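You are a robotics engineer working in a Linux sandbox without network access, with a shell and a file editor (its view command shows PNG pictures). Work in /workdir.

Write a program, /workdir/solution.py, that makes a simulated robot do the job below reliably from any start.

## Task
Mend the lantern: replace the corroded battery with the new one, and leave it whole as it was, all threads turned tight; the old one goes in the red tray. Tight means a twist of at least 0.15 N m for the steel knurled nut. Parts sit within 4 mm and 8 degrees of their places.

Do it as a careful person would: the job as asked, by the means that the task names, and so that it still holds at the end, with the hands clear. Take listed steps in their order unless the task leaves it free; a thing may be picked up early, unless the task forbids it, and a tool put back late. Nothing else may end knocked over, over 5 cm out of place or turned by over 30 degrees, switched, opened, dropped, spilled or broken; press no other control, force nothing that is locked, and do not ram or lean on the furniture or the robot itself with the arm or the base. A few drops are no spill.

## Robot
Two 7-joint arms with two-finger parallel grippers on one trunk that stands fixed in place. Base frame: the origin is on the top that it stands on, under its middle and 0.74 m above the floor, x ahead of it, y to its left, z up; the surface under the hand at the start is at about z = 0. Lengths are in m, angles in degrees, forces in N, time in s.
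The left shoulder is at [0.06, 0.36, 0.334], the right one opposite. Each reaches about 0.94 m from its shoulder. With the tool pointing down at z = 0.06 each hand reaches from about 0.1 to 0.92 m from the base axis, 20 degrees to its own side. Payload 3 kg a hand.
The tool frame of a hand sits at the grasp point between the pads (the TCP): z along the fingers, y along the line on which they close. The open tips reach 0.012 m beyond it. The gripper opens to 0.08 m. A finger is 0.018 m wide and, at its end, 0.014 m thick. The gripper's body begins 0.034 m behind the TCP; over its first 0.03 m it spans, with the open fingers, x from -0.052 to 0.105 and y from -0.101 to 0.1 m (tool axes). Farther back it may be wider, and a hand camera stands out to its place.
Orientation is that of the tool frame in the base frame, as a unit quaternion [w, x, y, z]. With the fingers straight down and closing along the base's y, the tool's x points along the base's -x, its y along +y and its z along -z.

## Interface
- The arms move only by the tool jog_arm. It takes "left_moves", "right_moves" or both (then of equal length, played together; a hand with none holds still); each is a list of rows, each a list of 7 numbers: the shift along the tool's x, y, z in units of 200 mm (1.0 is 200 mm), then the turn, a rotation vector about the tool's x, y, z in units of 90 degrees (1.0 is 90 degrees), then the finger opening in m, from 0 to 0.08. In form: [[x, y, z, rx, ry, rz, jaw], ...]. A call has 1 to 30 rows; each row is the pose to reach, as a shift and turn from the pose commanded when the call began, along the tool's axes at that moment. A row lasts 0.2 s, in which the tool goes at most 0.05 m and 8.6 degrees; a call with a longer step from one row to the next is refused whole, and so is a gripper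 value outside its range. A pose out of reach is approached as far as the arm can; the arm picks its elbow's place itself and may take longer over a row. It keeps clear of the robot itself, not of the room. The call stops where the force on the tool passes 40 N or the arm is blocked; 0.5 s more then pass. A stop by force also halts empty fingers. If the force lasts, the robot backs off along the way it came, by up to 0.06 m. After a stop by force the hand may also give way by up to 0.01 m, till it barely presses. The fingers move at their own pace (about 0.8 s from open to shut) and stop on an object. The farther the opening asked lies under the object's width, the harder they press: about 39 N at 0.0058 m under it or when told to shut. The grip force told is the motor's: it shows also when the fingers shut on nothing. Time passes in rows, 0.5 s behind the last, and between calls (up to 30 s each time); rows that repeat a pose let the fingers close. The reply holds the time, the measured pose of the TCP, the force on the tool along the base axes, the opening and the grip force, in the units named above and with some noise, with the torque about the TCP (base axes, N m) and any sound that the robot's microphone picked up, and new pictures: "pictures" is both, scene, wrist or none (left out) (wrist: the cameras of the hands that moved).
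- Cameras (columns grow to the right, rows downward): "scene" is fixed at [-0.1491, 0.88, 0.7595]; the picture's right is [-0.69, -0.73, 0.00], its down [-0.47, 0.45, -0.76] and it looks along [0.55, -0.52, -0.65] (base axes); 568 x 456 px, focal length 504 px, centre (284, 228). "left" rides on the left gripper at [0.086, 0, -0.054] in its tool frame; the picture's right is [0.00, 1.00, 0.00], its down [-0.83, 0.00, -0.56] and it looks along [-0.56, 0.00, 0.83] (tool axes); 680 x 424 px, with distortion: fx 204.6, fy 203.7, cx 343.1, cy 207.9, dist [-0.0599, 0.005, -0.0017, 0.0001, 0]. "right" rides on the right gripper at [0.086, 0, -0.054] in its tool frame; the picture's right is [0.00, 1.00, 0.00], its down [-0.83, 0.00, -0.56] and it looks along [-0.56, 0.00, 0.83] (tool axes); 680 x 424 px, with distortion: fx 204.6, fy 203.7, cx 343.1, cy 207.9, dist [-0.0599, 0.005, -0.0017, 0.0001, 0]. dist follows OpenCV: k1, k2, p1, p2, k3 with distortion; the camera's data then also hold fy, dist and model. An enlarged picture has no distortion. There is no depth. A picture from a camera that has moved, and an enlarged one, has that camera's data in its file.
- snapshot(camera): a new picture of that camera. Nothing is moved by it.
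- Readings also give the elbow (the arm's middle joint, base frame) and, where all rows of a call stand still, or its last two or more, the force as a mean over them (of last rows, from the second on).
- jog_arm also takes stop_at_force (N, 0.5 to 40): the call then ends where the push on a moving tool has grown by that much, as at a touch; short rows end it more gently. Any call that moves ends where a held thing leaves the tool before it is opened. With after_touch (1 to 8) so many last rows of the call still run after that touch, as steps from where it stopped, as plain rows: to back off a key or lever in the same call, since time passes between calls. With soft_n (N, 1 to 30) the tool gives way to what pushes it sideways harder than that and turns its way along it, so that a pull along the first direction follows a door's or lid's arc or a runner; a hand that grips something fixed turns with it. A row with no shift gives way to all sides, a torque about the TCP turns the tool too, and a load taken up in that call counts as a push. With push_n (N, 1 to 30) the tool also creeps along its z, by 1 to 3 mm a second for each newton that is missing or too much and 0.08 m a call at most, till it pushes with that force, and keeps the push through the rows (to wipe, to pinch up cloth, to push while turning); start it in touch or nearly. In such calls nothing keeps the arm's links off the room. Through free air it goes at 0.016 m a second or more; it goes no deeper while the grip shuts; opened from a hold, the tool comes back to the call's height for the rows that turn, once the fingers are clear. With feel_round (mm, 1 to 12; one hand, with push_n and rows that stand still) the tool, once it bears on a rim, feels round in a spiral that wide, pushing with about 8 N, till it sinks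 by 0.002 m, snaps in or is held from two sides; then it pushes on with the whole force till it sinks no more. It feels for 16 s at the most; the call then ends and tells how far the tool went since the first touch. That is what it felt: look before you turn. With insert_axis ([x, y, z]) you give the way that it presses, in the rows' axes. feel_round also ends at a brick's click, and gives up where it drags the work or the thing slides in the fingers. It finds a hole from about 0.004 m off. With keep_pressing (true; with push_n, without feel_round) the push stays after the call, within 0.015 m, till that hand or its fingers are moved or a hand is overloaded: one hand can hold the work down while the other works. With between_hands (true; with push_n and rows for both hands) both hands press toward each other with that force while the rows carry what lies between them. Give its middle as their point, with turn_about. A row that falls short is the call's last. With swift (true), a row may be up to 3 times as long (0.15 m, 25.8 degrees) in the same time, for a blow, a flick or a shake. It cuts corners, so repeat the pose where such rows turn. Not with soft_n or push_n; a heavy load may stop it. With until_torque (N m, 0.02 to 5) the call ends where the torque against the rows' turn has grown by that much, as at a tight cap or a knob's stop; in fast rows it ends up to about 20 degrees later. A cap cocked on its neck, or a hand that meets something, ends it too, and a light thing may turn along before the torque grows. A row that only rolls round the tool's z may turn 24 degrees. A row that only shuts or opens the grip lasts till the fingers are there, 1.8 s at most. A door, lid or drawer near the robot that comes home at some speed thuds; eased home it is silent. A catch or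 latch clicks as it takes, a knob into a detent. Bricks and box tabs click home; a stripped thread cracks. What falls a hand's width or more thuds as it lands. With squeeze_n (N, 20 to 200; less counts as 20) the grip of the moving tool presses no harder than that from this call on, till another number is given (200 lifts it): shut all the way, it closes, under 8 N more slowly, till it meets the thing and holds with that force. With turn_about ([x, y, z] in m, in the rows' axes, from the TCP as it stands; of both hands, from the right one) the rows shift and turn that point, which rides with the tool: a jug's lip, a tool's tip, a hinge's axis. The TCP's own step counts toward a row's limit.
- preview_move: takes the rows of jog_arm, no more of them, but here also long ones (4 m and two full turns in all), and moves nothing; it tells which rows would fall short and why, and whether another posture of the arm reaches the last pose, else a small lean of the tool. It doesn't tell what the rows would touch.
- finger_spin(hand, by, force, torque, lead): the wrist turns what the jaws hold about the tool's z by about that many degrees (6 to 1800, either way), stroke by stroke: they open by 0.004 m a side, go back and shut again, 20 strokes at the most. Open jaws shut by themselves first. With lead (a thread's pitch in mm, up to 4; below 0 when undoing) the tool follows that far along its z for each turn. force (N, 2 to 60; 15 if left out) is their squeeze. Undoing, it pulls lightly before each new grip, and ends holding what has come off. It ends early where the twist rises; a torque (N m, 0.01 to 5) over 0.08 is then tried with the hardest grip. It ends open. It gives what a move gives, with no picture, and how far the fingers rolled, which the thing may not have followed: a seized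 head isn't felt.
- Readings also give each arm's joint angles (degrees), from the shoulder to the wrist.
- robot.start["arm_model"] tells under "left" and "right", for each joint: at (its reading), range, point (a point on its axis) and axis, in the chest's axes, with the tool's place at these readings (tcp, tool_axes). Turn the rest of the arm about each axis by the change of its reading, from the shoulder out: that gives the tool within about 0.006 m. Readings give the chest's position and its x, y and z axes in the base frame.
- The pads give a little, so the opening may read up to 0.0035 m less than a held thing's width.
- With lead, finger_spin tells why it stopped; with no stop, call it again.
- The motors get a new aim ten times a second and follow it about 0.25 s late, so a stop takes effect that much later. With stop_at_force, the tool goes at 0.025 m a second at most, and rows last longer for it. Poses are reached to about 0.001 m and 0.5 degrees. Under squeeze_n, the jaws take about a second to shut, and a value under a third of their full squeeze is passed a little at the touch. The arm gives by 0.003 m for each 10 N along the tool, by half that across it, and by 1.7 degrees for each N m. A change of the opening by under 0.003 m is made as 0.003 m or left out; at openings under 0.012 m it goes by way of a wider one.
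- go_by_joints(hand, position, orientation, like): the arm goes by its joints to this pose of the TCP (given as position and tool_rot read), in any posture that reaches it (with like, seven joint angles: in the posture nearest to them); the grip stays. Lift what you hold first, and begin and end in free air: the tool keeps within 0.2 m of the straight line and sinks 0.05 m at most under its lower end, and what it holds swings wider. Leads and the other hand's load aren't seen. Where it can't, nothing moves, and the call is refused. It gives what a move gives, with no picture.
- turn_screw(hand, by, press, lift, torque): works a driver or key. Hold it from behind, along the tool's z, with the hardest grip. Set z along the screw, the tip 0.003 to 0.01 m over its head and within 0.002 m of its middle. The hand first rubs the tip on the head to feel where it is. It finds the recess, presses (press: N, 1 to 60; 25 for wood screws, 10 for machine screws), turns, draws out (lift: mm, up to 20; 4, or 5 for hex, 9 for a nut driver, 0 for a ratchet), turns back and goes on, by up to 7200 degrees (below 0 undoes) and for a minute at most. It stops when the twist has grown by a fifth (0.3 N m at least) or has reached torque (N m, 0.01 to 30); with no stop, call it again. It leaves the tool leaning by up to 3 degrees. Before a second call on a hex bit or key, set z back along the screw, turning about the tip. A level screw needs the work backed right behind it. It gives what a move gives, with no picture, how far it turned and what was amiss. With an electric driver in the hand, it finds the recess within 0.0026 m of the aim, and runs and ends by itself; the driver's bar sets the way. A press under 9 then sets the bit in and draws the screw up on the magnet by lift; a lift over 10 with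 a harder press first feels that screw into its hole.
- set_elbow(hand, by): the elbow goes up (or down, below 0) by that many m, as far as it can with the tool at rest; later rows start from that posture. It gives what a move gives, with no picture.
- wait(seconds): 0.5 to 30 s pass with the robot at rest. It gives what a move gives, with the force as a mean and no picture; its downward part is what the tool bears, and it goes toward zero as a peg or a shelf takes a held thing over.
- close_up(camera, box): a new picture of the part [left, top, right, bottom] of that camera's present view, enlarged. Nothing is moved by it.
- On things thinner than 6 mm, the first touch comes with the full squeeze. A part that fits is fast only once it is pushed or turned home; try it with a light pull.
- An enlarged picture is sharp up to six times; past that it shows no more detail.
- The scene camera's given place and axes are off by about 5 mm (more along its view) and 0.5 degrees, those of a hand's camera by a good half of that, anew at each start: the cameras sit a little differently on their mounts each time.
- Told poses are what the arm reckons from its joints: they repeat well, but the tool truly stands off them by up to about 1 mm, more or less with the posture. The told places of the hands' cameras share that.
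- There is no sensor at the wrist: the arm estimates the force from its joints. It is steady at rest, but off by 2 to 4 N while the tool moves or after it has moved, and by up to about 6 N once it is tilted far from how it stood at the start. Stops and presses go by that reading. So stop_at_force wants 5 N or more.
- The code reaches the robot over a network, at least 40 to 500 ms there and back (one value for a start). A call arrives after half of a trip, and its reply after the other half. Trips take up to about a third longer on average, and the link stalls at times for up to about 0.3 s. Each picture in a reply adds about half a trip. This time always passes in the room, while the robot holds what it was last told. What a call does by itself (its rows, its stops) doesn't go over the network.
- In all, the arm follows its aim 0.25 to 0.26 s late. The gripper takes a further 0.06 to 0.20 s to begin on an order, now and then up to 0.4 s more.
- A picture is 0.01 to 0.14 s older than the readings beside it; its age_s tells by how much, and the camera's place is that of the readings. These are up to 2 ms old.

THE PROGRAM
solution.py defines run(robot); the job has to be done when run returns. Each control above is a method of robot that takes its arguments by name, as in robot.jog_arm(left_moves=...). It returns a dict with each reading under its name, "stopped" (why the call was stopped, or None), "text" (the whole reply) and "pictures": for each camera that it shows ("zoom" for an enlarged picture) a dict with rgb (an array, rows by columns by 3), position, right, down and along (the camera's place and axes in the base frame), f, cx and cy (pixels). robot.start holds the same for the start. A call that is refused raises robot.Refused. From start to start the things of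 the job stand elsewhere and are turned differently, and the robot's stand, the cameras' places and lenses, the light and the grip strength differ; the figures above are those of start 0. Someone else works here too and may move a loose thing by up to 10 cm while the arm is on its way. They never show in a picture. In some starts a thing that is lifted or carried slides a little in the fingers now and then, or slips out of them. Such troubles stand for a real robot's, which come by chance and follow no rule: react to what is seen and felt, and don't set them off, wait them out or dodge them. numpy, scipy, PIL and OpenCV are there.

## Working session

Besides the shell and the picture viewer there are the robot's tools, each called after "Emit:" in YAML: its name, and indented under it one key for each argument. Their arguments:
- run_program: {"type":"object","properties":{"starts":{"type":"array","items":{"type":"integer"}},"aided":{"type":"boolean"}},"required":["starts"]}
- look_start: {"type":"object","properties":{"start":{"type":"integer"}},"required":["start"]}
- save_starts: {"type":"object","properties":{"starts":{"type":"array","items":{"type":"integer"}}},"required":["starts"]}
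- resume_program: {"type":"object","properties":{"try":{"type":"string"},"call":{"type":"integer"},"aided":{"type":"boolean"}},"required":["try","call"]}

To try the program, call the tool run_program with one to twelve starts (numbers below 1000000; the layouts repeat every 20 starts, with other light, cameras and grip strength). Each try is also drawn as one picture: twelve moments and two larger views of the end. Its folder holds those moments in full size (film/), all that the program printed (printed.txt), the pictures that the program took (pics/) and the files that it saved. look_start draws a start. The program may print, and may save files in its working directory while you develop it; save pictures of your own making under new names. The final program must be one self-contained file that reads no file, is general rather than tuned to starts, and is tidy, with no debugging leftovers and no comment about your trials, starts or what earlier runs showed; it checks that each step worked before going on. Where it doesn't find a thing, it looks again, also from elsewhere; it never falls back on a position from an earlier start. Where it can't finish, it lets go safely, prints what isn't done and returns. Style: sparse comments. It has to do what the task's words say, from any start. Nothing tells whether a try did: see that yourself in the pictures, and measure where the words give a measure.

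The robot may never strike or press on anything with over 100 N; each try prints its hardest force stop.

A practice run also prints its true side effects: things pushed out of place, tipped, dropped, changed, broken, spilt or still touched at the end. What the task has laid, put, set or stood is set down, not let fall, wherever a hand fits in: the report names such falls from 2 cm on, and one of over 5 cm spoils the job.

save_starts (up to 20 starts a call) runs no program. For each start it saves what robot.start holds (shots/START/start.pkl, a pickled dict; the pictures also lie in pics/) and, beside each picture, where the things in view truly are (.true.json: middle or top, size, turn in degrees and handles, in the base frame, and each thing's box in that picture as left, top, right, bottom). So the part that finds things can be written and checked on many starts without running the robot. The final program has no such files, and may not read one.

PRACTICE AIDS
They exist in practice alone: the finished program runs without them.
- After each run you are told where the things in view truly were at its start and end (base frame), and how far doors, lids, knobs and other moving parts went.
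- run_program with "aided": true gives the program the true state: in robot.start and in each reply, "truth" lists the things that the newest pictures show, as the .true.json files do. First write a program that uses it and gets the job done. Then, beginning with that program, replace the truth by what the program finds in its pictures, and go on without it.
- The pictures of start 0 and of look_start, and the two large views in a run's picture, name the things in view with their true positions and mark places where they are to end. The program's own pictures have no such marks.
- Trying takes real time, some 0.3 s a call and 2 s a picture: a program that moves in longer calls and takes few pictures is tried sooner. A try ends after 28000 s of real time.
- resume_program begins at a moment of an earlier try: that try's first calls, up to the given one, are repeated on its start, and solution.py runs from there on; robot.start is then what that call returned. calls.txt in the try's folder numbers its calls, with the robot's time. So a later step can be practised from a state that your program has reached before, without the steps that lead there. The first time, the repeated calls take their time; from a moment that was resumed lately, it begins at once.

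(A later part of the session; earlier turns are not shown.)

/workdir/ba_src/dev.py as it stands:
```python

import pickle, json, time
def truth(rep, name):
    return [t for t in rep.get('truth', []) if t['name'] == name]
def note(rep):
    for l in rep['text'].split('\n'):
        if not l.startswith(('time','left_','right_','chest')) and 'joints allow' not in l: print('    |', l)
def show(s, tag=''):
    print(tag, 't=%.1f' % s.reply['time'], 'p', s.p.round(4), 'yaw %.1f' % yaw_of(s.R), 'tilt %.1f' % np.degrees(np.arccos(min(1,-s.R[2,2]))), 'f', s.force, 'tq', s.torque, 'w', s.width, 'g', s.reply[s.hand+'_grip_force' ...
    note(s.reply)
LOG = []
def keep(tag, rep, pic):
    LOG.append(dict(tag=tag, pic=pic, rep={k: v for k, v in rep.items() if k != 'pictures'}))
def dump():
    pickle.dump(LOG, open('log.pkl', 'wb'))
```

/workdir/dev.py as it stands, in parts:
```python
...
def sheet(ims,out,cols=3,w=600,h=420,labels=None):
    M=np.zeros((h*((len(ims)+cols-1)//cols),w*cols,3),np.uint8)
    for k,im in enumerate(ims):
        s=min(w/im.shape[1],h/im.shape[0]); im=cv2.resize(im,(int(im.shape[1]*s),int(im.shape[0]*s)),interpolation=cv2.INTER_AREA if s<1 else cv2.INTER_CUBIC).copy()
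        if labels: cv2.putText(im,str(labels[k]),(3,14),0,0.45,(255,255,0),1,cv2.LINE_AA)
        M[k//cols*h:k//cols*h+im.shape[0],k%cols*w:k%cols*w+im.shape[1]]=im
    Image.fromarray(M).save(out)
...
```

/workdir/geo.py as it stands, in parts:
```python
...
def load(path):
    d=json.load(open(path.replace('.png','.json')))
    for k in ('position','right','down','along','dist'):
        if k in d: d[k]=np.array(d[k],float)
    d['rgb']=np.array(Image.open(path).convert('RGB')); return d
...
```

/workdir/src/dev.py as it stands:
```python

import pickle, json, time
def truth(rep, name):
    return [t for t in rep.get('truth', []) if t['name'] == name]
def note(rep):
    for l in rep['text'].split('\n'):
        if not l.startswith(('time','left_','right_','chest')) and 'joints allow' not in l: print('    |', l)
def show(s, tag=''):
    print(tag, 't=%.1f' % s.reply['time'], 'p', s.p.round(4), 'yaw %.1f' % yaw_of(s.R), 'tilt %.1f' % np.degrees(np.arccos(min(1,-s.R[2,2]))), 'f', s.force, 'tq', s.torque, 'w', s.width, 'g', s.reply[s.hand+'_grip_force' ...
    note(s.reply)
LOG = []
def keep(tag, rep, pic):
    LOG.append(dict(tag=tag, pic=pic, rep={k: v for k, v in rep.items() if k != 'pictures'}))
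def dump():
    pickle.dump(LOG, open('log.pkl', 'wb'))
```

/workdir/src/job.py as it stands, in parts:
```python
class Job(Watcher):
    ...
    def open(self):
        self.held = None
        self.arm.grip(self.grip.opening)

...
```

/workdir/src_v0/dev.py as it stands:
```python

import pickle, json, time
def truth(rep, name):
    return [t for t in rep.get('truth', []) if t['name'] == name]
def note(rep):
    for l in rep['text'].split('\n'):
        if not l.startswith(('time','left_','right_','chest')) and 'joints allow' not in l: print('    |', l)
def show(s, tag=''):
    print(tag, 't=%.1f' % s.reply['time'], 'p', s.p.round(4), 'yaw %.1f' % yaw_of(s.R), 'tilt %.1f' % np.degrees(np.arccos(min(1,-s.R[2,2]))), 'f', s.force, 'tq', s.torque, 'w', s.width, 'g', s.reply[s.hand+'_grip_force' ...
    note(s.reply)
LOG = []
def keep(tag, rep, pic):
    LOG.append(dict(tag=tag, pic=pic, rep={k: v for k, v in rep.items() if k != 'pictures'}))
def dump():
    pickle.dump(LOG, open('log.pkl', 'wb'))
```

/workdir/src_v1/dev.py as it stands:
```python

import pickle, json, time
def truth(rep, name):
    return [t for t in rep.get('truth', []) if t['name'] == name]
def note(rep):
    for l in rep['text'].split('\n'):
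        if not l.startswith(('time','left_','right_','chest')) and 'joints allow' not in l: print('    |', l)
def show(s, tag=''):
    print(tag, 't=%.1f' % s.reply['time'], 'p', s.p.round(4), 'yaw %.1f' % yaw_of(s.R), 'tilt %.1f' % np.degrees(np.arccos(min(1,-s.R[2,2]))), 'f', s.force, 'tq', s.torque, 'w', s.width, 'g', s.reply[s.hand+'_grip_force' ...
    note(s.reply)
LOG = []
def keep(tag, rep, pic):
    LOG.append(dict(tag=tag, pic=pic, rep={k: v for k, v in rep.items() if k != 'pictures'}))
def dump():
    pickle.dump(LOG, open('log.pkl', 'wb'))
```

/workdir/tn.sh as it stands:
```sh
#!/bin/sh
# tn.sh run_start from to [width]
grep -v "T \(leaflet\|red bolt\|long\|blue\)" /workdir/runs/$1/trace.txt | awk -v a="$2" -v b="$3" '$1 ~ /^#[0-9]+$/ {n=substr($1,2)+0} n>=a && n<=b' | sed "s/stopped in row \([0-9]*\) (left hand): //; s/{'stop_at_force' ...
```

Emit:
run_program:
  starts: [101,103,105,107,112,113,116,117]
  aided: true

```text
start 101: the program ran to its end; ended at 2615 s after 966 calls; force stops 0; side effects: ln hood on the floor; picture: runs/022_start101/film.png
truly, at the start (base frame, m): orange lantern middle [0.231, 0.401, 0.074], turned -83.0 degrees; new battery middle [0.337, 0.326, 0.053], turned -90.0 degrees; lantern hood middle [0.254, 0.403, 0.101], turned -83.0 degrees; lantern handle middle [0.254, 0.403, 0.147], turned -83.0 degrees; steel knurled nut middle [0.248, 0.446, 0.138], turned -83.0 degrees; steel knurled nut middle [0.259, 0.361, 0.138], turned -83.0 degrees; scrap tray top [0.235, 0.641, 0.004], turned -67.0 degrees; leaflet middle [0.582, -0.12, 0.133], turned -90.0 degrees; long valve cover middle [0.398, 0.03, 0.007], turned -90.0 degrees; flat brown box left front ear middle [0.078, 0.821, 0.002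], turned to -0.0 degrees (shut 90.0, open 0.0); red bolt carton middle [0.408, 0.284, 0.01], turned -98.0 degrees; leaflet middle [0.607, 0.409, 0.133], turned -94.0 degrees; flat brown box inner wall middle [0.183, 0.77, 0.002], turned to 0.0 degrees (shut 90.0, open 0.0); flat brown box wall top middle [0.183, 0.796, 0.002], turned to -0.0 degrees (shut 90.0, open 0.0); flat brown box front wall middle [0.183, 0.823, 0.002], turned to -0.0 degrees (shut 90.0, open 0.0); flat brown box left side middle [0.077, 0.918, 0.002], turned to -0.0 degrees (shut 90.0, open 0.0)
truly, at the end (base frame, m): orange lantern middle [0.336, 0.48, 0.074], turned -69.0 degrees; new battery middle [0.365, 0.674, 0.024], turned 95.0 degrees; contact bridge middle [0.406, 0.187, 0.006], turned 60.0 degrees; lantern hood middle [-0.41, 0.338, -0.716], turned 82.0 degrees; lantern handle middle [0.19, 0.627, 0.026], turned -51.0 degrees; steel knurled nut middle [0.494, 0.446, 0.011], turned -54.0 degrees; steel knurled nut middle [0.33, 0.184, 0.007], turned 115.0 degrees; corroded battery middle [0.437, 0.55, 0.053], turned 48.0 degrees; scrap tray top [0.173, 0.616, 0.004], turned -44.0 degrees; leaflet middle [0.607, 0.409, 0.133], turned -94.0 degrees; plate pack middle [0.371, -0.416, 0.06], turned -90.0 degrees; red bolt carton middle [0.408, 0.284, 0.01], turned -98.0 degrees; plate pack middle [0.371, -0.478, 0.06], turned -90.0 degrees; plate pack middle [0.265, -0.416, 0.06], turned -90.0 degrees; plate pack middle [0.265, -0.478, 0.06], turned -90.0 degrees; drying board middle [0.318, -0.478, 0.01], turned -90.0 degrees
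truly, parts that move: flat brown box left front ear turns from 90 (shut) to 0 (open) degrees: -0 at the start, -0 to -0 on the way, -0 at the end; flat brown box inner wall turns from 90 (shut) to 0 (open) degrees: 0 at the start, 0 to 0 on the way, 0 at the end; flat brown box wall top turns from 90 (shut) to 0 (open) degrees: -0 at the start, -0 to -0 on the way, -0 at the end; flat brown box front wall turns from 90 (shut) to 0 (open) degrees: -0 at the start, -0 to -0 on the way, -0 at the end; flat brown box left side turns from 90 (shut) to 0 (open) degrees: -0 at the start, -0 to -0 on the way, -0 at the end; flat brown box right front ear turns from 90 (shut) to 0 (open) degrees: -0 at the start, -0 to -0 on the way, -0 at the end; flat brown box right side turns from 90 (shut) to 0 (open) degrees: -0 at the start, -0 to -0 on the way, -0 at the end
solution.py:589: RuntimeWarning: invalid value encountered in arccos
  lean, lowest = np.arccos(min(-tool.R[2, 2], 1)), tool.p[2] + np.min(hand_points(opening) @ tool.R[2])
nut r2 FAIL(the arm fell short) nut r2 handle r0 r0 hood LOST(the hood is nowhere to be seen) bridge r0 r3 attery r1 FAIL(the arm fell short) attery r0 t=2614 calls=966

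start 103: the program ran to its end; ended at 405 s after 148 calls; force stops 0; side effects: none; picture: runs/022_start103/film.png
truly, at the start (base frame, m): orange lantern middle [0.268, 0.379, 0.074], turned -82.0 degrees; new battery middle [0.321, 0.265, 0.053], turned -101.0 degrees; lantern hood middle [0.29, 0.383, 0.101], turned -82.0 degrees; lantern handle middle [0.29, 0.383, 0.147], turned -82.0 degrees; steel knurled nut middle [0.284, 0.425, 0.138], turned -82.0 degrees; steel knurled nut middle [0.296, 0.34, 0.138], turned -82.0 degrees; scrap tray top [0.208, 0.582, 0.004], turned -97.0 degrees; leaflet middle [0.582, -0.12, 0.133], turned -90.0 degrees; leaflet middle [0.55, 0.368, 0.133], turned -92.0 degrees; long valve cover middle [0.398, 0.03, 0.007], turned -90.0 degrees; red tray middle [0.208, 0.582, 0.015], turned -97.0 degrees; red bolt carton middle [0.408, 0.284, 0.01], turned -98.0 degrees; rubber valve cap middle [0.283, 0.094, 0.006], turned -90.0 degrees; rubber valve cap middle [0.283, 0.048, 0.006], turned -90.0 degrees; rubber valve cap middle [0.283, 0.002, 0.006], turned -90.0 degrees; refilled battery middle [0.298, -0.12, 0.058], turned -90.0 degrees
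truly, at the end (base frame, m): 
truly, parts that move: flat brown box inner wall turns from 90 (shut) to 0 (open) degrees: 0 at the start, 0 to 0 on the way, 0 at the end; flat brown box right front ear turns from 90 (shut) to 0 (open) degrees: -0 at the start, -0 to -0 on the way, -0 at the end; flat brown box wall top turns from 90 (shut) to 0 (open) degrees: -0 at the start, -0 to -0 on the way, -0 at the end
ros(1)
                       ~~~~~~~~^^^^^^^^^^^^^^^^^^^^^^^^^^^^^^^^^^^^^^
  File "solution.py", line 484, in likeness
    shares = [lookup(view.colours[k], uv[:, tint == k]).mean(1) for k in kinds]
              ~~~~~~^^^^^^^^^^^^^^^^^^^^^^^^^^^^^^^^^^^
  File "solution.py", line 269, in lookup
    out = cv2.remap(image, flat, None, cv2.INTER_LINEAR, borderValue=(outside,) * 4)
cv2.error: OpenCV(4.12.0) /io/opencv/modules/imgproc/src/imgwarp.cpp:1713: error: (-215:Assertion failed) dst.cols < SHRT_MAX && dst.rows < SHRT_MAX && src.cols < SHRT_MAX && src.rows < SHRT_MAX in function 'remap'


nut t=405 calls=148

start 105: the program ran to its end; ended at 2768 s after 1185 calls; force stops 20, the hardest at 196 N; side effects: ln hood was dropped, not set down; ln old was dropped, not set down; ln cell was dropped, not set down; picture: runs/022_start105/film.png
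truly, at the start (base frame, m): orange lantern middle [0.239, 0.361, 0.074], turned -105.0 degrees; new battery middle [0.211, 0.244, 0.053], turned -85.0 degrees; lantern hood middle [0.261, 0.354, 0.101], turned -105.0 degrees; lantern handle middle [0.261, 0.354, 0.147], turned -105.0 degrees; steel knurled nut middle [0.273, 0.396, 0.138], turned -105.0 degrees; steel knurled nut middle [0.25, 0.313, 0.138], turned -105.0 degrees; scrap tray top [0.202, 0.636, 0.004], turned -86.0 degrees; leaflet middle [0.576, 0.425, 0.133], turned -81.0 degrees; leaflet middle [0.582, -0.12, 0.133], turned -90.0 degrees; red bolt carton middle [0.408, 0.284, 0.01], turned -98.0 degrees; long valve cover middle [0.398, 0.03, 0.007], turned -90.0 degrees; refilled battery middle [0.298, -0.12, 0.058], turned -90.0 degrees; rubber valve cap middle [0.283, 0.048, 0.006], turned -90.0 degrees; rubber valve cap middle [0.283, 0.002, 0.006], turned -90.0 degrees; rubber valve cap middle [0.283, 0.094, 0.006], turned -90.0 degrees
truly, at the end (base frame, m): orange lantern middle [0.411, 0.38, 0.074], turned -71.0 degrees; new battery middle [0.451, 0.169, 0.053], turned 20.0 degrees; contact bridge middle [0.282, 0.508, 0.006], turned -68.0 degrees; lantern hood middle [0.221, 0.41, 0.024], turned 11.0 degrees; lantern handle middle [0.344, 0.304, 0.039], turned -77.0 degrees; steel knurled nut middle [0.317, 0.17, 0.007], turned 59.0 degrees; corroded battery middle [0.227, 0.501, 0.03], turned 142.0 degrees; long valve cover middle [0.398, 0.03, 0.007], turned -90.0 degrees; rubber valve cap middle [0.283, 0.094, 0.006], turned -90.0 degrees; red bolt carton middle [0.408, 0.284, 0.01], turned -98.0 degrees; rubber valve cap middle [0.283, 0.048, 0.006], turned -90.0 degrees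; rubber valve cap middle [0.233, 0.094, 0.006], turned -90.0 degrees; rubber valve cap middle [0.233, 0.048, 0.006], turned -90.0 degrees; rubber valve cap middle [0.233, 0.002, 0.006], turned -90.0 degrees; refilled battery middle [0.298, -0.12, 0.058], turned -90.0 degrees; leaflet middle [0.582, -0.12, 0.133], turned -90.0 degrees
truly, parts that move: flat brown box inner wall turns from 90 (shut) to 0 (open) degrees: 0 at the start, 0 to 0 on the way, 0 at the end; flat brown box right front ear turns from 90 (shut) to 0 (open) degrees: -0 at the start, -0 to -0 on the way, -0 at the end; flat brown box wall top turns from 90 (shut) to 0 (open) degrees: -0 at the start, -0 to -0 on the way, -0 at the end; flat brown box front wall turns from 90 (shut) to 0 (open) degrees: -0 at the start, -0 to -0 on the way, -0 at the end; flat brown box right side turns from 90 (shut) to 0 (open) degrees: -0 at the start, -0 to -0 on the way, -0 at the end
solution.py:589: RuntimeWarning: invalid value encountered in arccos
  lean, lowest = np.arccos(min(-tool.R[2, 2], 1)), tool.p[2] + np.min(hand_points(opening) @ tool.R[2])
nut r0 nut r2 FAIL(the nut does not come to stand) handle r0 FAIL(stopped in row 9 (left hand): the force ) hood r3 FAIL(stopped in row 29 (left hand): the force) bridge r0 FAIL(stopped in row 28 (left hand): the force) attery r1 FAIL(the corroded battery is not where it was) attery r1 t=2768 calls=1185

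start 107: the program ran to its end; ended at 2939 s after 933 calls; force stops 3, the hardest at 60 N; side effects: ln nut0 on the floor; ln old is still touched; ln hood was dropped, not set down; ln old was dropped, not set down; picture: runs/022_start107/film.png
truly, at the start (base frame, m): orange lantern middle [0.265, 0.409, 0.074], turned -105.0 degrees; new battery middle [0.215, 0.207, 0.053], turned -133.0 degrees; lantern hood middle [0.288, 0.403, 0.101], turned -105.0 degrees; lantern handle middle [0.288, 0.403, 0.147], turned -105.0 degrees; steel knurled nut middle [0.298, 0.445, 0.138], turned -105.0 degrees; steel knurled nut middle [0.277, 0.362, 0.138], turned -105.0 degrees; scrap tray top [0.333, 0.61, 0.004], turned -111.0 degrees; leaflet middle [0.604, 0.443, 0.133], turned -83.0 degrees; leaflet middle [0.582, -0.12, 0.133], turned -90.0 degrees; long valve cover middle [0.398, 0.03, 0.007], turned -90.0 degrees; red tray middle [0.333, 0.61, 0.015], turned -111.0 degrees; red bolt carton middle [0.408, 0.284, 0.01], turned -98.0 degrees; rubber valve cap middle [0.283, 0.094, 0.006], turned -90.0 degrees; rubber valve cap middle [0.283, 0.048, 0.006], turned -90.0 degrees; rubber valve cap middle [0.283, 0.002, 0.006], turned -90.0 degrees; refilled battery middle [0.298, -0.12, 0.058], turned -90.0 degrees
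truly, at the end (base frame, m): orange lantern middle [0.352, 0.412, 0.074], turned -79.0 degrees; new battery middle [0.351, 0.624, 0.057], turned -150.0 degrees; contact bridge middle [0.298, 0.155, 0.006], turned -180.0 degrees; lantern hood middle [0.423, 0.569, 0.024], turned -111.0 degrees; lantern handle middle [0.273, 0.536, 0.039], turned 157.0 degrees; steel knurled nut middle [0.193, 0.399, 0.011], turned -150.0 degrees; corroded battery middle [0.405, 0.215, 0.17], turned -56.0 degrees; scrap tray top [0.328, 0.615, 0.004], turned -113.0 degrees; red bolt carton middle [0.408, 0.284, 0.01], turned -98.0 degrees; rubber valve cap middle [0.283, 0.094, 0.006], turned -90.0 degrees; long valve cover middle [0.398, 0.03, 0.007], turned -90.0 degrees; rubber valve cap middle [0.283, 0.048, 0.006], turned -90.0 degrees; rubber valve cap middle [0.233, 0.094, 0.006], turned -90.0 degrees; rubber valve cap middle [0.233, 0.048, 0.006], turned -90.0 degrees; rubber valve cap middle [0.283, 0.002, 0.006], turned -90.0 degrees; rubber valve cap middle [0.233, 0.002, 0.006], turned -90.0 degrees
truly, parts that move: flat brown box inner wall turns from 90 (shut) to 0 (open) degrees: 0 at the start, 0 to 0 on the way, 0 at the end; flat brown box right front ear turns from 90 (shut) to 0 (open) degrees: -0 at the start, -0 to -0 on the way, -0 at the end; flat brown box wall top turns from 90 (shut) to 0 (open) degrees: -0 at the start, -0 to -0 on the way, -0 at the end; flat brown box front wall turns from 90 (shut) to 0 (open) degrees: -0 at the start, -0 to -0 on the way, -0 at the end; flat brown box right side turns from 90 (shut) to 0 (open) degrees: -0 at the start, -0 to -0 on the way, -0 at the end
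solution.py:589: RuntimeWarning: invalid value encountered in arccos
  lean, lowest = np.arccos(min(-tool.R[2, 2], 1)), tool.p[2] + np.min(hand_points(opening) @ tool.R[2])
nut LOST(the nut is nowhere to be seen) nut r0 FAIL(no grip on the nut is in reach) handle r1 LOST(the handle is nowhere to be se) hood r0 r3 bridge r0 r3 attery r0 attery FAIL(the arm fell short) t=2938 calls=933

start 112: the program ran to its end; ended at 1314 s after 518 calls; force stops 20, the hardest at 220 N; side effects: none; picture: runs/022_start112/film.png
truly, at the start (base frame, m): orange lantern middle [0.299, 0.413, 0.074], turned -79.0 degrees; new battery middle [0.331, 0.223, 0.053], turned -84.0 degrees; lantern hood middle [0.321, 0.417, 0.101], turned -79.0 degrees; lantern handle middle [0.321, 0.417, 0.147], turned -79.0 degrees; steel knurled nut middle [0.313, 0.459, 0.138], turned -79.0 degrees; steel knurled nut middle [0.329, 0.375, 0.138], turned -79.0 degrees; scrap tray top [0.295, 0.578, 0.004], turned -67.0 degrees; leaflet middle [0.582, -0.12, 0.133], turned -90.0 degrees; leaflet middle [0.549, 0.467, 0.133], turned -91.0 degrees; long valve cover middle [0.398, 0.03, 0.007], turned -90.0 degrees; red tray middle [0.295, 0.578, 0.015], turned -67.0 degrees; refilled battery middle [0.298, -0.12, 0.058], turned -90.0 degrees
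truly, at the end (base frame, m): 
truly, parts that move: flat brown box inner wall turns from 90 (shut) to 0 (open) degrees: 0 at the start, 0 to 0 on the way, 0 at the end; flat brown box right front ear turns from 90 (shut) to 0 (open) degrees: -0 at the start, -0 to -0 on the way, -0 at the end; flat brown box wall top turns from 90 (shut) to 0 (open) degrees: -0 at the start, -0 to -0 on the way, -0 at the end; flat brown box front wall turns from 90 (shut) to 0 (open) degrees: -0 at the start, -0 to -0 on the way, -0 at the end; flat brown box right side turns from 90 (shut) to 0 (open) degrees: -0 at the start, -0 to -0 on the way, -0 at the end
nut r0 nut r0 handle r0 FAIL(stopped in row 8 (left hand): the force ) hood LOST(the hood is nowhere to be seen) bridge r3 FAIL(stopped in row 6 (left hand): the force ) attery r1 FAIL(the arm fell short) attery FAIL(the arm fell short) t=1314 calls=518

start 113: the program ran to its end; ended at 1546 s after 564 calls; force stops 0; side effects: none; picture: runs/022_start113/film.png
truly, at the start (base frame, m): orange lantern middle [0.286, 0.422, 0.074], turned -92.0 degrees; new battery middle [0.234, 0.224, 0.053], turned -85.0 degrees; lantern hood middle [0.309, 0.422, 0.101], turned -92.0 degrees; lantern handle middle [0.309, 0.422, 0.147], turned -92.0 degrees; steel knurled nut middle [0.31, 0.465, 0.138], turned -92.0 degrees; steel knurled nut middle [0.307, 0.379, 0.138], turned -92.0 degrees; scrap tray top [0.151, 0.612, 0.004], turned -69.0 degrees; leaflet middle [0.583, 0.347, 0.133], turned -90.0 degrees; leaflet middle [0.582, -0.12, 0.133], turned -90.0 degrees; red bolt carton middle [0.408, 0.284, 0.01], turned -98.0 degrees; long valve cover middle [0.398, 0.03, 0.007], turned -90.0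 degrees
truly, at the end (base frame, m): 
truly, parts that move: flat brown box inner wall turns from 90 (shut) to 0 (open) degrees: 0 at the start, 0 to 0 on the way, 0 at the end; flat brown box right front ear turns from 90 (shut) to 0 (open) degrees: -0 at the start, -0 to -0 on the way, -0 at the end; flat brown box wall top turns from 90 (shut) to 0 (open) degrees: -0 at the start, -0 to -0 on the way, -0 at the end; flat brown box front wall turns from 90 (shut) to 0 (open) degrees: -0 at the start, -0 to -0 on the way, -0 at the end; flat brown box right side turns from 90 (shut) to 0 (open) degrees: -0 at the start, -0 to -0 on the way, -0 at the end; flat brown box left front ear turns from 90 (shut) to 0 (open) degrees: -0 at the start, -0 to -0 on the way, -0 at the end
solution.py:589: RuntimeWarning: invalid value encountered in arccos
  lean, lowest = np.arccos(min(-tool.R[2, 2], 1)), tool.p[2] + np.min(hand_points(opening) @ tool.R[2])
nut r2 nut LOST(the nut is nowhere to be seen) handle r0 r0 hood r3 r2 FAIL(the arm fell short) bridge FAIL(the arm fell short) attery FAIL(the arm fell short) attery FAIL(the arm fell short) t=1546 calls=564

start 116: the program ran to its end; ended at 1342 s after 547 calls; force stops 10, the hardest at 133 N; side effects: none; picture: runs/022_start116/film.png
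truly, at the start (base frame, m): orange lantern middle [0.275, 0.367, 0.074], turned -109.0 degrees; new battery middle [0.265, 0.213, 0.053], turned -88.0 degrees; lantern hood middle [0.297, 0.359, 0.101], turned -109.0 degrees; lantern handle middle [0.297, 0.359, 0.147], turned -109.0 degrees; steel knurled nut middle [0.311, 0.4, 0.138], turned -109.0 degrees; steel knurled nut middle [0.283, 0.319, 0.138], turned -109.0 degrees; scrap tray top [0.303, 0.58, 0.004], turned -56.0 degrees; leaflet middle [0.582, -0.12, 0.133], turned -90.0 degrees; long valve cover middle [0.398, 0.03, 0.007], turned -90.0 degrees; leaflet middle [0.607, 0.396, 0.133], turned -86.0 degrees; red tray middle [0.303, 0.58, 0.015], turned -56.0 degrees; refilled battery middle [0.298, -0.12, 0.058], turned -90.0 degrees; rubber valve cap middle [0.283, 0.048, 0.006], turned -90.0 degrees; rubber valve cap middle [0.283, 0.094, 0.006], turned -90.0 degrees; rubber valve cap middle [0.283, 0.002, 0.006], turned -90.0 degrees; red bolt carton middle [0.408, 0.284, 0.01], turned -98.0 degrees
truly, at the end (base frame, m): 
truly, parts that move: flat brown box inner wall turns from 90 (shut) to 0 (open) degrees: 0 at the start, 0 to 0 on the way, 0 at the end; flat brown box right front ear turns from 90 (shut) to 0 (open) degrees: -0 at the start, -0 to -0 on the way, -0 at the end; flat brown box wall top turns from 90 (shut) to 0 (open) degrees: -0 at the start, -0 to -0 on the way, -0 at the end; flat brown box front wall turns from 90 (shut) to 0 (open) degrees: -0 at the start, -0 to -0 on the way, -0 at the end
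nut r0 FAIL(the hand met something at the nut) nut r2 FAIL(no grip on the nut is in reach) handle r1 FAIL(no grip on the handle is in reach) hood r3 FAIL(stopped in row 7 (left hand): the force ) bridge r3 FAIL(the arm fell short) attery FAIL(the arm fell short) attery FAIL(the arm fell short) t=1342 calls=547

start 117: the program ran to its end; ended at 1589 s after 635 calls; force stops 12, the hardest at 118 N; side effects: none; picture: runs/022_start117/film.png
truly, at the start (base frame, m): orange lantern middle [0.241, 0.414, 0.074], turned -98.0 degrees; new battery middle [0.216, 0.307, 0.053], turned -78.0 degrees; lantern hood middle [0.264, 0.411, 0.101], turned -98.0 degrees; lantern handle middle [0.264, 0.411, 0.147], turned -98.0 degrees; steel knurled nut middle [0.27, 0.454, 0.138], turned -98.0 degrees; steel knurled nut middle [0.258, 0.369, 0.138], turned -98.0 degrees; scrap tray top [0.247, 0.627, 0.004], turned -61.0 degrees; leaflet middle [0.582, -0.12, 0.133], turned -90.0 degrees; leaflet middle [0.567, 0.328, 0.133], turned -96.0 degrees; long valve cover middle [0.398, 0.03, 0.007], turned -90.0 degrees; red tray middle [0.247, 0.627, 0.015], turned -61.0 degrees
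truly, at the end (base frame, m): orange lantern middle [0.344, 0.438, 0.074], turned -74.0 degrees; new battery middle [0.215, 0.31, 0.053], turned -78.0 degrees; contact bridge middle [0.526, 0.603, 0.006], turned -60.0 degrees; lantern hood middle [0.391, 0.257, 0.032], turned 9.0 degrees; lantern handle middle [0.207, 0.393, 0.022], turned 6.0 degrees; steel knurled nut middle [0.382, 0.585, 0.011], turned 53.0 degrees; steel knurled nut middle [0.465, 0.619, 0.007], turned -115.0 degrees; corroded battery middle [0.102, -0.183, 0.024], turned 68.0 degrees; scrap tray top [0.248, 0.597, 0.004], turned -59.0 degrees; refilled battery middle [0.298, -0.12, 0.058], turned -90.0 degrees; rubber valve cap middle [0.233, 0.002, 0.006], turned -90.0 degrees; plate pack middle [0.265, -0.416, 0.06], turned -90.0 degrees; rubber valve cap middle [0.233, 0.048, 0.006], turned -90.0 degrees; rubber valve cap middle [0.283, 0.048, 0.006], turned -90.0 degrees; plate pack middle [0.265, -0.478, 0.06], turned -90.0 degrees; plate pack middle [0.371, -0.416, 0.06], turned -90.0 degrees
truly, parts that move: flat brown box inner wall turns from 90 (shut) to 0 (open) degrees: 0 at the start, 0 to 0 on the way, 0 at the end; flat brown box right front ear turns from 90 (shut) to 0 (open) degrees: -0 at the start, -0 to -0 on the way, -0 at the end; flat brown box wall top turns from 90 (shut) to 0 (open) degrees: -0 at the start, -0 to -0 on the way, -0 at the end; flat brown box front wall turns from 90 (shut) to 0 (open) degrees: -0 at the start, -0 to -0 on the way, -0 at the end; flat brown box right side turns from 90 (shut) to 0 (open) degrees: -0 at the start, -0 to -0 on the way, -0 at the end; flat brown box left front ear turns from 90 (shut) to 0 (open) degrees: -0 at the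 start, -0 to -0 on the way, -0 at the end
solution.py:589: RuntimeWarning: invalid value encountered in arccos
  lean, lowest = np.arccos(min(-tool.R[2, 2], 1)), tool.p[2] + np.min(hand_points(opening) @ tool.R[2])
nut r0 nut r0 handle r4 FAIL(stopped in row 28 (left hand): the force) hood r0 LOST(the hood is nowhere to be seen) bridge r0 r0 attery r1 FAIL(the arm fell short) attery FAIL(the arm fell short) t=1589 calls=635
```

```bash
cd /workdir; cat > tb.sh <<'EOF'
#!/bin/sh
# tb.sh run: brief story
grep -E "^(!!|DROP|FAILED|LIFT|EXAMINE|    grip|    parking)" /workdir/runs/$1/trace.txt -n | cut -c1-${2:-130}
EOF
chmod +x tb.sh; for k in 105 112 116 117 107; do echo == $k; grep -n "STOP" runs/022_start$k/trace.txt | grep -v "tool changed" | sed 's/stopped in row//; s/(left hand)//; s/ tz [-0-9.]*//' | cut -c1-230 | head -3; done; for k in 101 113; do echo == $k; grep -n -B1 "fell short" runs/022_start$k/trace.txt | head -4| cut -c1-330; done
```

```text
== 105
478:  #254 t632 jog18 {'stop_at_force': 6} [0.3443, 0.5037, 0.0172] yaw -79.9 tilt 30.0 f [2.2, -0.5, -0.3] w 0.0204 STOP  18 : the force on the tool passed  stops so far: 1, the hardest at 40 N
1224:  #674 t1610 jog13  [0.3812, 0.2153, 0.1504] yaw 33.7 tilt 18.4 f [1.0, 0.1, -0.1] w 0.0 STOP  9 : the held thing left the tool;  stops so far: 1, the hardest at 40 N
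1253:  #692 t1667 jog12  [0.3463, 0.2915, 0.1503] yaw 24.0 tilt 45.0 f [0.5, -0.6, -1.0] w 0.0279 STOP  12 : the force on the tool passed  stops so far: 2, the hardest at 72 N
== 112
397:  #212 t577 jog12  [0.3029, 0.412, 0.1124] yaw 24.1 tilt 30.4 f [0.5, -1.5, -0.3] w 0.0281 STOP  12 : the force on the tool passed  stops so far: 1, the hardest at 86 N
407:  #216 t588 jog27  [0.3135, 0.4133, 0.1192] yaw -156.7 tilt 23.8 f [-1.0, -0.1, -1.9] w 0.0281 STOP  27 : the force on the tool passed  stops so far: 2, the hardest at 86 N
417:  #220 t598 jog27  [0.3036, 0.4116, 0.1128] yaw 24.7 tilt 30.6 f [0.1, -1.2, 3.1] w 0.0281 STOP  27 : the force on the tool passed  stops so far: 3, the hardest at 141 N
== 116
720:  #384 t983 jog19  [0.287, 0.2414, 0.1146] yaw -61.9 tilt 40.9 f [-0.6, -0.5, 1.6] w 0.07 STOP  19 : the force on the tool passed  stops so far: 1, the hardest at 94 N
730:  #388 t990 jog7  [0.2938, 0.2313, 0.1126] yaw -62.0 tilt 61.7 f [-3.2, -2.2, 3.1] w 0.07 STOP  7 : the force on the tool passed i stops so far: 2, the hardest at 94 N
740:  #392 t998 jog6  [0.2869, 0.2402, 0.1154] yaw -61.7 tilt 39.8 f [-0.7, -1.3, 0.1] w 0.07 STOP  6 : the force on the tool passed i stops so far: 3, the hardest at 94 N
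== 117
417:  #213 t538 jog14  [0.2762, 0.4186, 0.1241] yaw 18.1 tilt 40.0 f [0.4, 0.3, 4.8] w 0.036 STOP  14 : the force on the tool passed  stops so far: 1, the hardest at 118 N
427:  #217 t543 jog7  [0.2882, 0.4198, 0.1474] yaw 18.3 tilt 59.9 f [1.1, -0.6, 3.8] w 0.036 STOP  6 : the force on the tool passed i stops so far: 2, the hardest at 118 N
437:  #221 t554 jog29  [0.2766, 0.4171, 0.1499] yaw -161.6 tilt 40.6 f [0.8, -0.3, 0.7] w 0.036 STOP  29 : the force on the tool passed  stops so far: 3, the hardest at 118 N
== 107
852:  #502 t1602 jog1  [0.3994, 0.5001, 0.1039] yaw -106.5 tilt 29.9 f [0.1, -0.4, -1.1] w 0.0702 STOP  1 : the force on the tool passed i stops so far: 1, the hardest at 50 N
869:  #509 t1615 jog12 {'stop_at_force': 7} [0.4165, 0.5464, 0.0824] yaw -106.6 tilt 30.2 f [0.0, -0.7, -1.1] w 0.0702 STOP  6 : the arm was blocked (forearm o the left forearm leant on something, up to 41 N | hardest press of bas
883:  #515 t1629 jog1  [0.4147, 0.5515, 0.0944] yaw 73.4 tilt 15.1 f [-0.6, -0.1, 0.1] w 0.0702 STOP  1 : the force on the tool passed i hardest press of base, trunk or arm so far: 40 N | stops so far: 3, the hardest at 50 N
== 101
214-  #111 t291 jog26  [0.3901, 0.3238, 0.1975] yaw -128.7 tilt 31.1 f [0.2, 2.5, 2.5] tz -0.03 w 0.0203  left hand out of reach, approached as far as the arm can: row 15 (row 15: the arm would meet the robot's body; short by 0.024 m and 6.0 degrees)
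215:!! Trouble the arm fell short
--
317-  #167 t441 jog30  [0.4164, 0.3166, 0.2789] yaw -88.5 tilt 20.9 f [0.0, 0.6, 2.1] tz -0.14 w 0.0203  left hand out of reach, approached as far as the arm can: row 20 (row 20: the arm would meet the robot's body; short by 0.004 m and 1.0 degrees)
== 113
621-  #363 t1027 jog4  [0.3012, 0.1009, 0.0782] yaw -140.0 tilt 60.0 f [-1.9, -0.4, 2.4] tz -0.22 w 0.07  left hand out of reach, approached as far as the arm can: row 3 (row 3: the arm would meet the robot's body; short by 0.007 m and 0.0 degrees)
622:!! Trouble the arm fell short
--
627-  #366 t1030 jog5  [0.2888, 0.0903, 0.0878] yaw -140.0 tilt 60.0 f [-0.4, 0.6, 1.8] tz -0.19 w 0.078  left hand out of reach, approached as far as the arm can: row 3 (row 3: the arm would meet the robot's body; short by 0.005 m and 0.0 degrees)
```

```bash
cd /workdir && ./tn.sh 022_start112 196 213 200 | grep -v "close_up\|T orange\|T steel" | cut -c1-200; echo; ./tn.sh 022_start116 376 385 200 | grep -v "close_up\|T orange\|T steel\| jog" | cut -c1-200;  ./tn.sh 022_start117 205 214 200 | grep -v "close_up\|T orange\|T steel\| jog" | cut -c1-200; ./tn.sh 022_start105 686 693 200 | grep -v "close_up\|T orange\|T steel\| jog" | cut -c1-200
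```

```text
  #196 t511 jog1  [0.2638, 0.3705, 0.196] yaw -8.2 tilt 59.3 f [-1.4, -0.9, -1.7] w 0.0  
  #197 t513 jog2  [0.2638, 0.3705, 0.196] yaw -8.2 tilt 59.3 f [-1.2, -0.9, -2.0] w 0.0081  
  #198 t514 jog4  [0.2883, 0.3466, 0.216] yaw -7.9 tilt 59.1 f [-1.0, 1.0, -0.4] w 0.0081  
FIND handle t514
  #199 t521 jog29  [0.3568, 0.405, 0.3298] yaw -163.9 tilt 0.0 f [-0.3, -2.5, -0.6] w 0.0081  
      T contact bridge (0.375, 0.417, 0.111, -79.0, 0)
      T lantern handle (0.251, 0.388, 0.022, -66.0, 0)
  #201 t525 jog16  [0.3305, 0.4902, 0.3299] yaw -44.0 tilt 0.3 f [-1.1, -1.9, -0.9] w 0.0081  
  #203 t530 jog17  [0.3497, 0.2814, 0.3298] yaw 76.0 tilt 0.2 f [0.8, 0.1, 0.3] w 0.0081  
    cands handle half 0.13 8.3s [0.58 0.85 r0 [251 388  22]] [0.21 0.37 r1 [250 390  21]] [0.20 0.38 r1 [251 387  21]] [0.19 0.39 r0 [255 394  22]]
EXAMINE handle t530
  #205 t545 jog30  [0.3561, 0.4134, 0.33] yaw -153.7 tilt 0.1 f [0.7, -2.0, 1.2] w 0.0081  
  #206 t546 jog1  [0.3543, 0.418, 0.3301] yaw -161.7 tilt 0.3 f [-0.1, -1.7, 2.7] w 0.0081  
  #208 t550 jog17  [0.3243, 0.5026, 0.3303] yaw -41.5 tilt 0.1 f [0.9, -0.2, 1.6] w 0.0081  
  #210 t555 jog16  [0.352, 0.2935, 0.3302] yaw 78.6 tilt 0.1 f [0.4, 0.9, 0.2] w 0.0081  
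    cands handle half 0.025 17.1s [0.62 0.84 r0 [251 388  22]] [0.17 0.33 r0 [256 391  22]] [0.15 0.24 r1 [251 389  21]] [0.13 0.23 r1 [252 387  21]]
SET_RIGHT handle t555
    grip 106 [ 0. 26. 30.] w 0.016 lean 30 effort 6.91 togo 1.1 0.9s
LIFT handle t555
  #212 t577 jog12  [0.3029, 0.412, 0.1124] yaw 24.1 tilt 30.4 f [0.5, -1.5, -0.3] w 0.0281 STOP the force on the tool passed  stops so far: 1, the hardest at 86 N
!! Trouble the force on the tool passed its limit at 86 N (the readings are from after the stop); the commanded pose is now the measured one
RECOVER t577
FREE_HAND t577
  #213 t578 jog1  [0.303, 0.4119, 0.1126] yaw 24.0 tilt 30.5 f [1.0, -1.3, -0.7] w 0.0281  stops so far: 1, the hardest at 86 N

    cands hood half 0.13 4.7s [0.72 0.87 r3 [251 309  24]] [0.67 0.80 r0 [251 309  24]] [0.40 0.55 r3 [257 297  24]] [0.40 0.54 r0 [257 297  23]]
EXAMINE hood t948
    cands hood half 0.025 5.5s [0.62 0.72 r3 [251 309  24]] [0.57 0.66 r0 [251 309  23]] [0.17 0.24 r2 [254 304  29]] [0.17 0.24 r2 [254 304  29]]
SET_RIGHT hood t971
    grip 49 [-39.   0.  15.] w 0.058 lean 40 effort 5.76 togo 2.6 0.6s
LIFT hood t971
!! Trouble the force on the tool passed its limit at 94 N (the readings are from after the stop); the commanded pose is now the measured one
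RECOVER t983
FREE_HAND t983
      T contact bridge (0.365, 0.444, 0.111, -74.0, 0)
      T lantern handle (0.205, 0.392, 0.022, 18.0, 180)
    cands handle half 0.13 9.6s [0.49 0.72 r4 [205 392  22]] [0.24 0.39 r4 [209 399  22]] [0.23 0.39 r0 [202 388  22]] [0.19 0.34 r1 [197 393  21]]
EXAMINE handle t491
    cands handle half 0.025 15.0s [0.60 0.81 r4 [205 393  22]] [0.28 0.44 r4 [217 397  22]] [0.16 0.28 r4 [208 399  22]] [0.12 0.21 r0 [202 386  22]]
SET_RIGHT handle t518
    grip 265 [-37.   0.   9.] w 0.0237 lean 40 effort 6.91 togo 3.5 0.6s
LIFT handle t518
!! Trouble the force on the tool passed its limit at 118 N (the readings are from after the stop); the commanded pose is now the measured one
RECOVER t538
FREE_HAND t538
    cands handle half 0.025 11.5s [0.42 0.57 r3 [345 244  38]] [0.13 0.22 r2 [347 245  38]] [0.13 0.22 r2 [349 246  38]] [0.10 0.18 r1 [350 252  21]]
SET_RIGHT handle t1652
    grip 38 [ 0. 30. 37.] w 0.016 lean 45 effort 7.03 togo 2.6 0.3s
LIFT handle t1652
!! Trouble the force on the tool passed its limit at 72 N (the readings are from after the stop); the commanded pose is now the measured one
RECOVER t1667
FREE_HAND t1667
```

```bash
cd /workdir && for k in 101 112 113 116 117 107; do echo == $k; grep "out of reach" runs/022_start$k/trace.txt | sed 's/left hand out of reach, approached as far as the arm can//; s/ f \[[^]]*\] tz [-0-9.]* w [0-9.]*//; s/stops so far.*//; s/the arm would meet//g; s/short by//; s/degrees//' | cut -c1-150 | awk '{k=$4 $5 $6; gsub(/[0-9][0-9],/,",",k); if (k!=p) print; p=k}' | head -7; done; head -12 runs/021_start12/prev.txt | cut -c1-140; grep -h "^  #" runs/022_start101/trace.txt | head -0; sed -n 1,3p runs/022_start101/calls.txt
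```

```text
== 101
  #111 t291 jog26  [0.3901, 0.3238, 0.1975] yaw -128.7 tilt 31.1  : row 15 (row 15:  the robot's body;  0.024 m and 6.0 )
  #167 t441 jog30  [0.4164, 0.3166, 0.2789] yaw -88.5 tilt 20.9  : row 20 (row 20:  the robot's body;  0.004 m and 1.0 )
  #168 t451 jog25  [0.4163, 0.3167, 0.2788] yaw -88.5 tilt 20.7  : row 2 (row 2:  the robot's body;  0.026 m and 3.0 )
  #271 t714 jog30  [0.4379, 0.2716, 0.2661] yaw -100.2 tilt 5.3  : row 20 (row 20:  the robot's body;  0.025 m and 6.0 )
  #296 t790 jog30  [0.4271, 0.319, 0.3098] yaw -103.6 tilt 30.1  : row 21 (row 21:  the robot's body;  0.01 m and 3.0 )
  #297 t797 jog19  [0.4267, 0.3179, 0.3096] yaw -103.6 tilt 30.1  : row 2 (row 2:  the robot's body;  0.031 m and 7.0 )
  #299 t810 jog23  [0.4267, 0.3179, 0.3095] yaw -103.6 tilt 30.1  : row 2 (row 2:  the robot's body;  0.028 m and 3.0 )
== 112
  #431 t1146 jog27  [0.1517, -0.1765, 0.3127] yaw -145.8 tilt 28.3  : row 18 (row 18:  the other arm;  0.011 m and 2.0 ) | 
  #432 t1153 jog16  [0.1503, -0.176, 0.3078] yaw -148.2 tilt 28.0  : row 2 (row 2:  the other arm;  0.012 m and 5.0 ) | 
  #433 t1159 jog17  [0.1503, -0.176, 0.3077] yaw -148.2 tilt 28.0  : row 2 (row 2:  the other arm;  0.016 m and 8.0 ) | 
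  #439 t1187 jog28  [0.1387, -0.1705, 0.0967] yaw -26.1 tilt 14.8  : row 9 (row 9:  the robot's body;  0.005 m and 7.0 ) | 
  #443 t1194 jog20  [0.1281, -0.1794, 0.1238] yaw -68.4 tilt 10.4  : row 8 (row 8:  the other arm;  0.005 m and 10.0 ) | 
  #446 t1199 jog4  [0.1285, -0.1844, 0.1532] yaw -68.3 tilt 10.5  : row 4 (row 4:  the other arm;  0.01 m and 0.0 ) | 
  #459 t1238 jog10  [0.1006, -0.1741, 0.1191] yaw 99.8 tilt 3.1  : row 5 (row 5:  the other arm;  0.021 m and 7.0 ) | 
== 113
  #363 t1027 jog4  [0.3012, 0.1009, 0.0782] yaw -140.0 tilt 60.0  : row 3 (row 3:  the robot's body;  0.007 m and 0.0 )
  #366 t1030 jog5  [0.2888, 0.0903, 0.0878] yaw -140.0 tilt 60.0  : row 3 (row 3:  the robot's body;  0.005 m and 0.0 )
  #434 t1233 jog28  [0.1269, -0.1437, 0.1855] yaw 123.5 tilt 41.5  : row 22 (row 22:  the other arm;  0.009 m and 6.0 )
  #435 t1240 jog6  [0.1058, -0.176, 0.1599] yaw 120.9 tilt 40.1  : row 4 (row 4:  the other arm;  0.025 m and 7.0 )
  #436 t1255 jog30  [0.1061, -0.1754, 0.1698] yaw 120.9 tilt 40.1  : row 1 (row 1:  the other arm;  0.028 m and 0.0 )
  #437 t1270 jog30  [0.106, -0.1755, 0.1697] yaw 121.0 tilt 40.1  : row 1 (row 1:  the other arm;  0.037 m and 0.0 )
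  #438 t1288 jog30  [0.1059, -0.1755, 0.1697] yaw 121.0 tilt 40.1  : row 1 (row 1:  the other arm;  0.032 m and 0.0 )
== 116
  #140 t411 jog12 {'stop_at_force': 7} [0.224, 0.0804, 0.027] yaw 135.8 tilt 0.1  : row 10 (row 10: joint 3, 7 at its end (1 is at the shoulder);  0.0
  #457 t1159 jog30  [0.1536, -0.1712, 0.2881] yaw 139.8 tilt 27.5  : row 22 (row 22:  the other arm;  0.018 m and 6.0 ) | 
  #458 t1165 jog17  [0.1531, -0.1723, 0.2838] yaw 142.0 tilt 26.1  : row 2 (row 2:  the other arm;  0.011 m and 5.0 ) | 
  #459 t1172 jog8  [0.153, -0.1722, 0.2838] yaw 142.0 tilt 26.1  : row 2 (row 2:  the other arm;  0.035 m and 2.0 ) | 
  #460 t1179 jog30  [0.1531, -0.1722, 0.2837] yaw 142.5 tilt 26.2  : row 2 (row 2:  the other arm;  0.008 m and 7.0 ) | 
  #468 t1226 jog28  [0.1532, -0.1725, 0.2834] yaw 142.5 tilt 26.2  : row 1 (row 1:  the other arm;  0.031 m and 0.0 ) | heard: thud | 
  #484 t1249 jog28  [0.1532, -0.1725, 0.2833] yaw 142.5 tilt 26.2  : row 1 (row 1:  the other arm;  0.031 m and 0.0 ) | 
== 117
  #330 t832 jog4  [0.2747, 0.2037, 0.0814] yaw -110.1 tilt 60.0  : row 3 (row 3:  the robot's body;  0.013 m and 0.0 ) | 
  #333 t834 jog5  [0.2748, 0.2038, 0.0813] yaw -110.1 tilt 60.0  : row 1 (row 1:  the robot's body;  0.008 m and 0.0 ) | 
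  #534 t1306 jog22  [0.2034, -0.1415, 0.2893] yaw -140.9 tilt 45.1  : row 13 (row 13:  the other arm;  0.031 m and 6.0 ) | 
  #585 t1455 jog22  [0.1571, -0.2092, 0.3451] yaw 148.1 tilt 9.3  : row 15 (row 15:  the other arm;  0.035 m and 8.0 ) | 
  #586 t1463 jog9  [0.1571, -0.2092, 0.3452] yaw 148.1 tilt 9.3  : row 2 (row 2:  the other arm;  0.034 m and 5.0 ) | 
  #588 t1478 jog12  [0.1568, -0.208, 0.344] yaw 148.2 tilt 9.3  : row 2 (row 2:  the other arm;  0.022 m and 7.0 ) | 
  #589 t1486 jog18  [0.1571, -0.2082, 0.3432] yaw 148.6 tilt 9.4  : row 2 (row 2:  the other arm;  0.014 m and 7.0 ) | 
== 107
  #750 t2344 jog30  [0.2439, -0.1203, 0.2229] yaw -149.1 tilt 37.4  : row 22 (row 22:  the other arm;  0.005 m and 1.0 ) | hardest press of base, trun
  #762 t2394 jog27  [0.1566, -0.1329, 0.216] yaw -86.0 tilt 40.0  : row 22 (row 22:  the other arm;  0.037 m and 6.0 ) | hardest press of base, trunk 
  #763 t2402 jog7  [0.156, -0.1341, 0.2142] yaw -85.5 tilt 40.2  : row 2 (row 2:  the other arm;  0.027 m and 7.0 ) | hardest press of base, trunk or 
  #765 t2426 jog18  [0.1545, -0.1348, 0.1941] yaw -97.9 tilt 34.2  : row 3 (row 3:  the other arm;  0.005 m and 3.0 ) | hardest press of base, trunk o
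  #924 t2912 jog23  [0.3918, 0.2002, 0.1976] yaw 34.5 tilt 52.2  : row 19 (row 19: joint 3, 7 at its end (1 is at the shoulder);  0.008 m and 7.0 ) | 
  #925 t2915 jog7  [0.3917, 0.2001, 0.1977] yaw 34.5 tilt 52.1  : row 2 (row 2: joint 3, 7 at its end (1 is at the shoulder);  0.016 m and 6.0 ) | har
  #926 t2918 jog6  [0.3988, 0.2022, 0.2073] yaw 35.2 tilt 52.5  : row 2 (row 2: joint 3, 7 at its end (1 is at the shoulder);  0.021 m and 6.0 ) | har
-140
  every row is in reach
  every row is in reach
  every row is in reach
  every row is in reach
  left hand would fall short: row 6 (row 6: the arm would meet the robot's body; short by 0.035 m and 0.0 degree
-50
  every row is in reach
  every row is in reach
  every row is in reach
  left hand would fall short: row 5, 6 (row 5: the arm would meet the robot's body; short by 0.006 m and 0.0 deg
  left hand would fall short: row 4, 5, 6 (row 4: the arm would meet the robot's body; short by 0.041 m and 0.0 
1 5.4 s jog_arm
2 8.6 s jog_arm
3 8.8 s snapshot
```

```bash
cd /workdir && cat > t11.py <<'EOF'
from dev import *
ims=[];labels=[]
for k in (101,105,107,112,116,117):
    h=pickle.load(open(f'runs/022_start{k}/height.pkl','rb'))
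    im=cv2.applyColorMap((np.sqrt(h/0.28)*255).clip(0,255).astype(np.uint8),cv2.COLORMAP_VIRIDIS)[...,::-1].copy(); im[h==0]=235
    ims.append(cv2.resize(im[::-1,::-1].copy(),None,fx=2,fy=2,interpolation=cv2.INTER_NEAREST)); labels.append(k)
    j=int((0.284+0.19)/0.005); print(k,'carton',(h[74:90,j]*100).round().astype(int),'leaflet',(h[88:126:2,120]*100).round().astype(int))
sheet(ims,'v/m.png',3,442,290,labels)
EOF
python3 t11.py
```

```text
101 carton [0 0 0 0 3 4 5 5 5 5 5 4 3 0 0 0] leaflet [ 0  0  0  0  0  0  0  0  4  8 11 14 17 21 24 27 28 28 28]
105 carton [0 0 0 3 4 4 5 5 5 5 5 4 3 0 0 0] leaflet [ 0  0  0  0  0  4  6  9 11 14 17 19 22 25 27 28 28 28 28]
107 carton [0 0 0 0 4 4 5 5 5 5 5 4 3 0 0 0] leaflet [ 0  0  0  0  0  0  0  0  5  8 11 14 17 20 23 27 28 28 28]
112 carton [0 0 0 3 4 5 5 5 5 5 5 4 3 0 0 0] leaflet [ 0  0  4  6  8 10 12 14 17 19 21 23 25 27 28 28 28 28 28]
116 carton [0 0 0 3 4 5 5 5 5 5 5 4 0 0 0 0] leaflet [ 0  0  0  0  0  0  0  2  5  8 12 15 18 21 25 28 28 28 28]
117 carton [0 0 0 3 4 4 5 5 5 5 5 4 3 0 0 0] leaflet [ 0  0  0  0  2  5  7 10 12 15 17 20 22 25 27 28 28 28 28]
```

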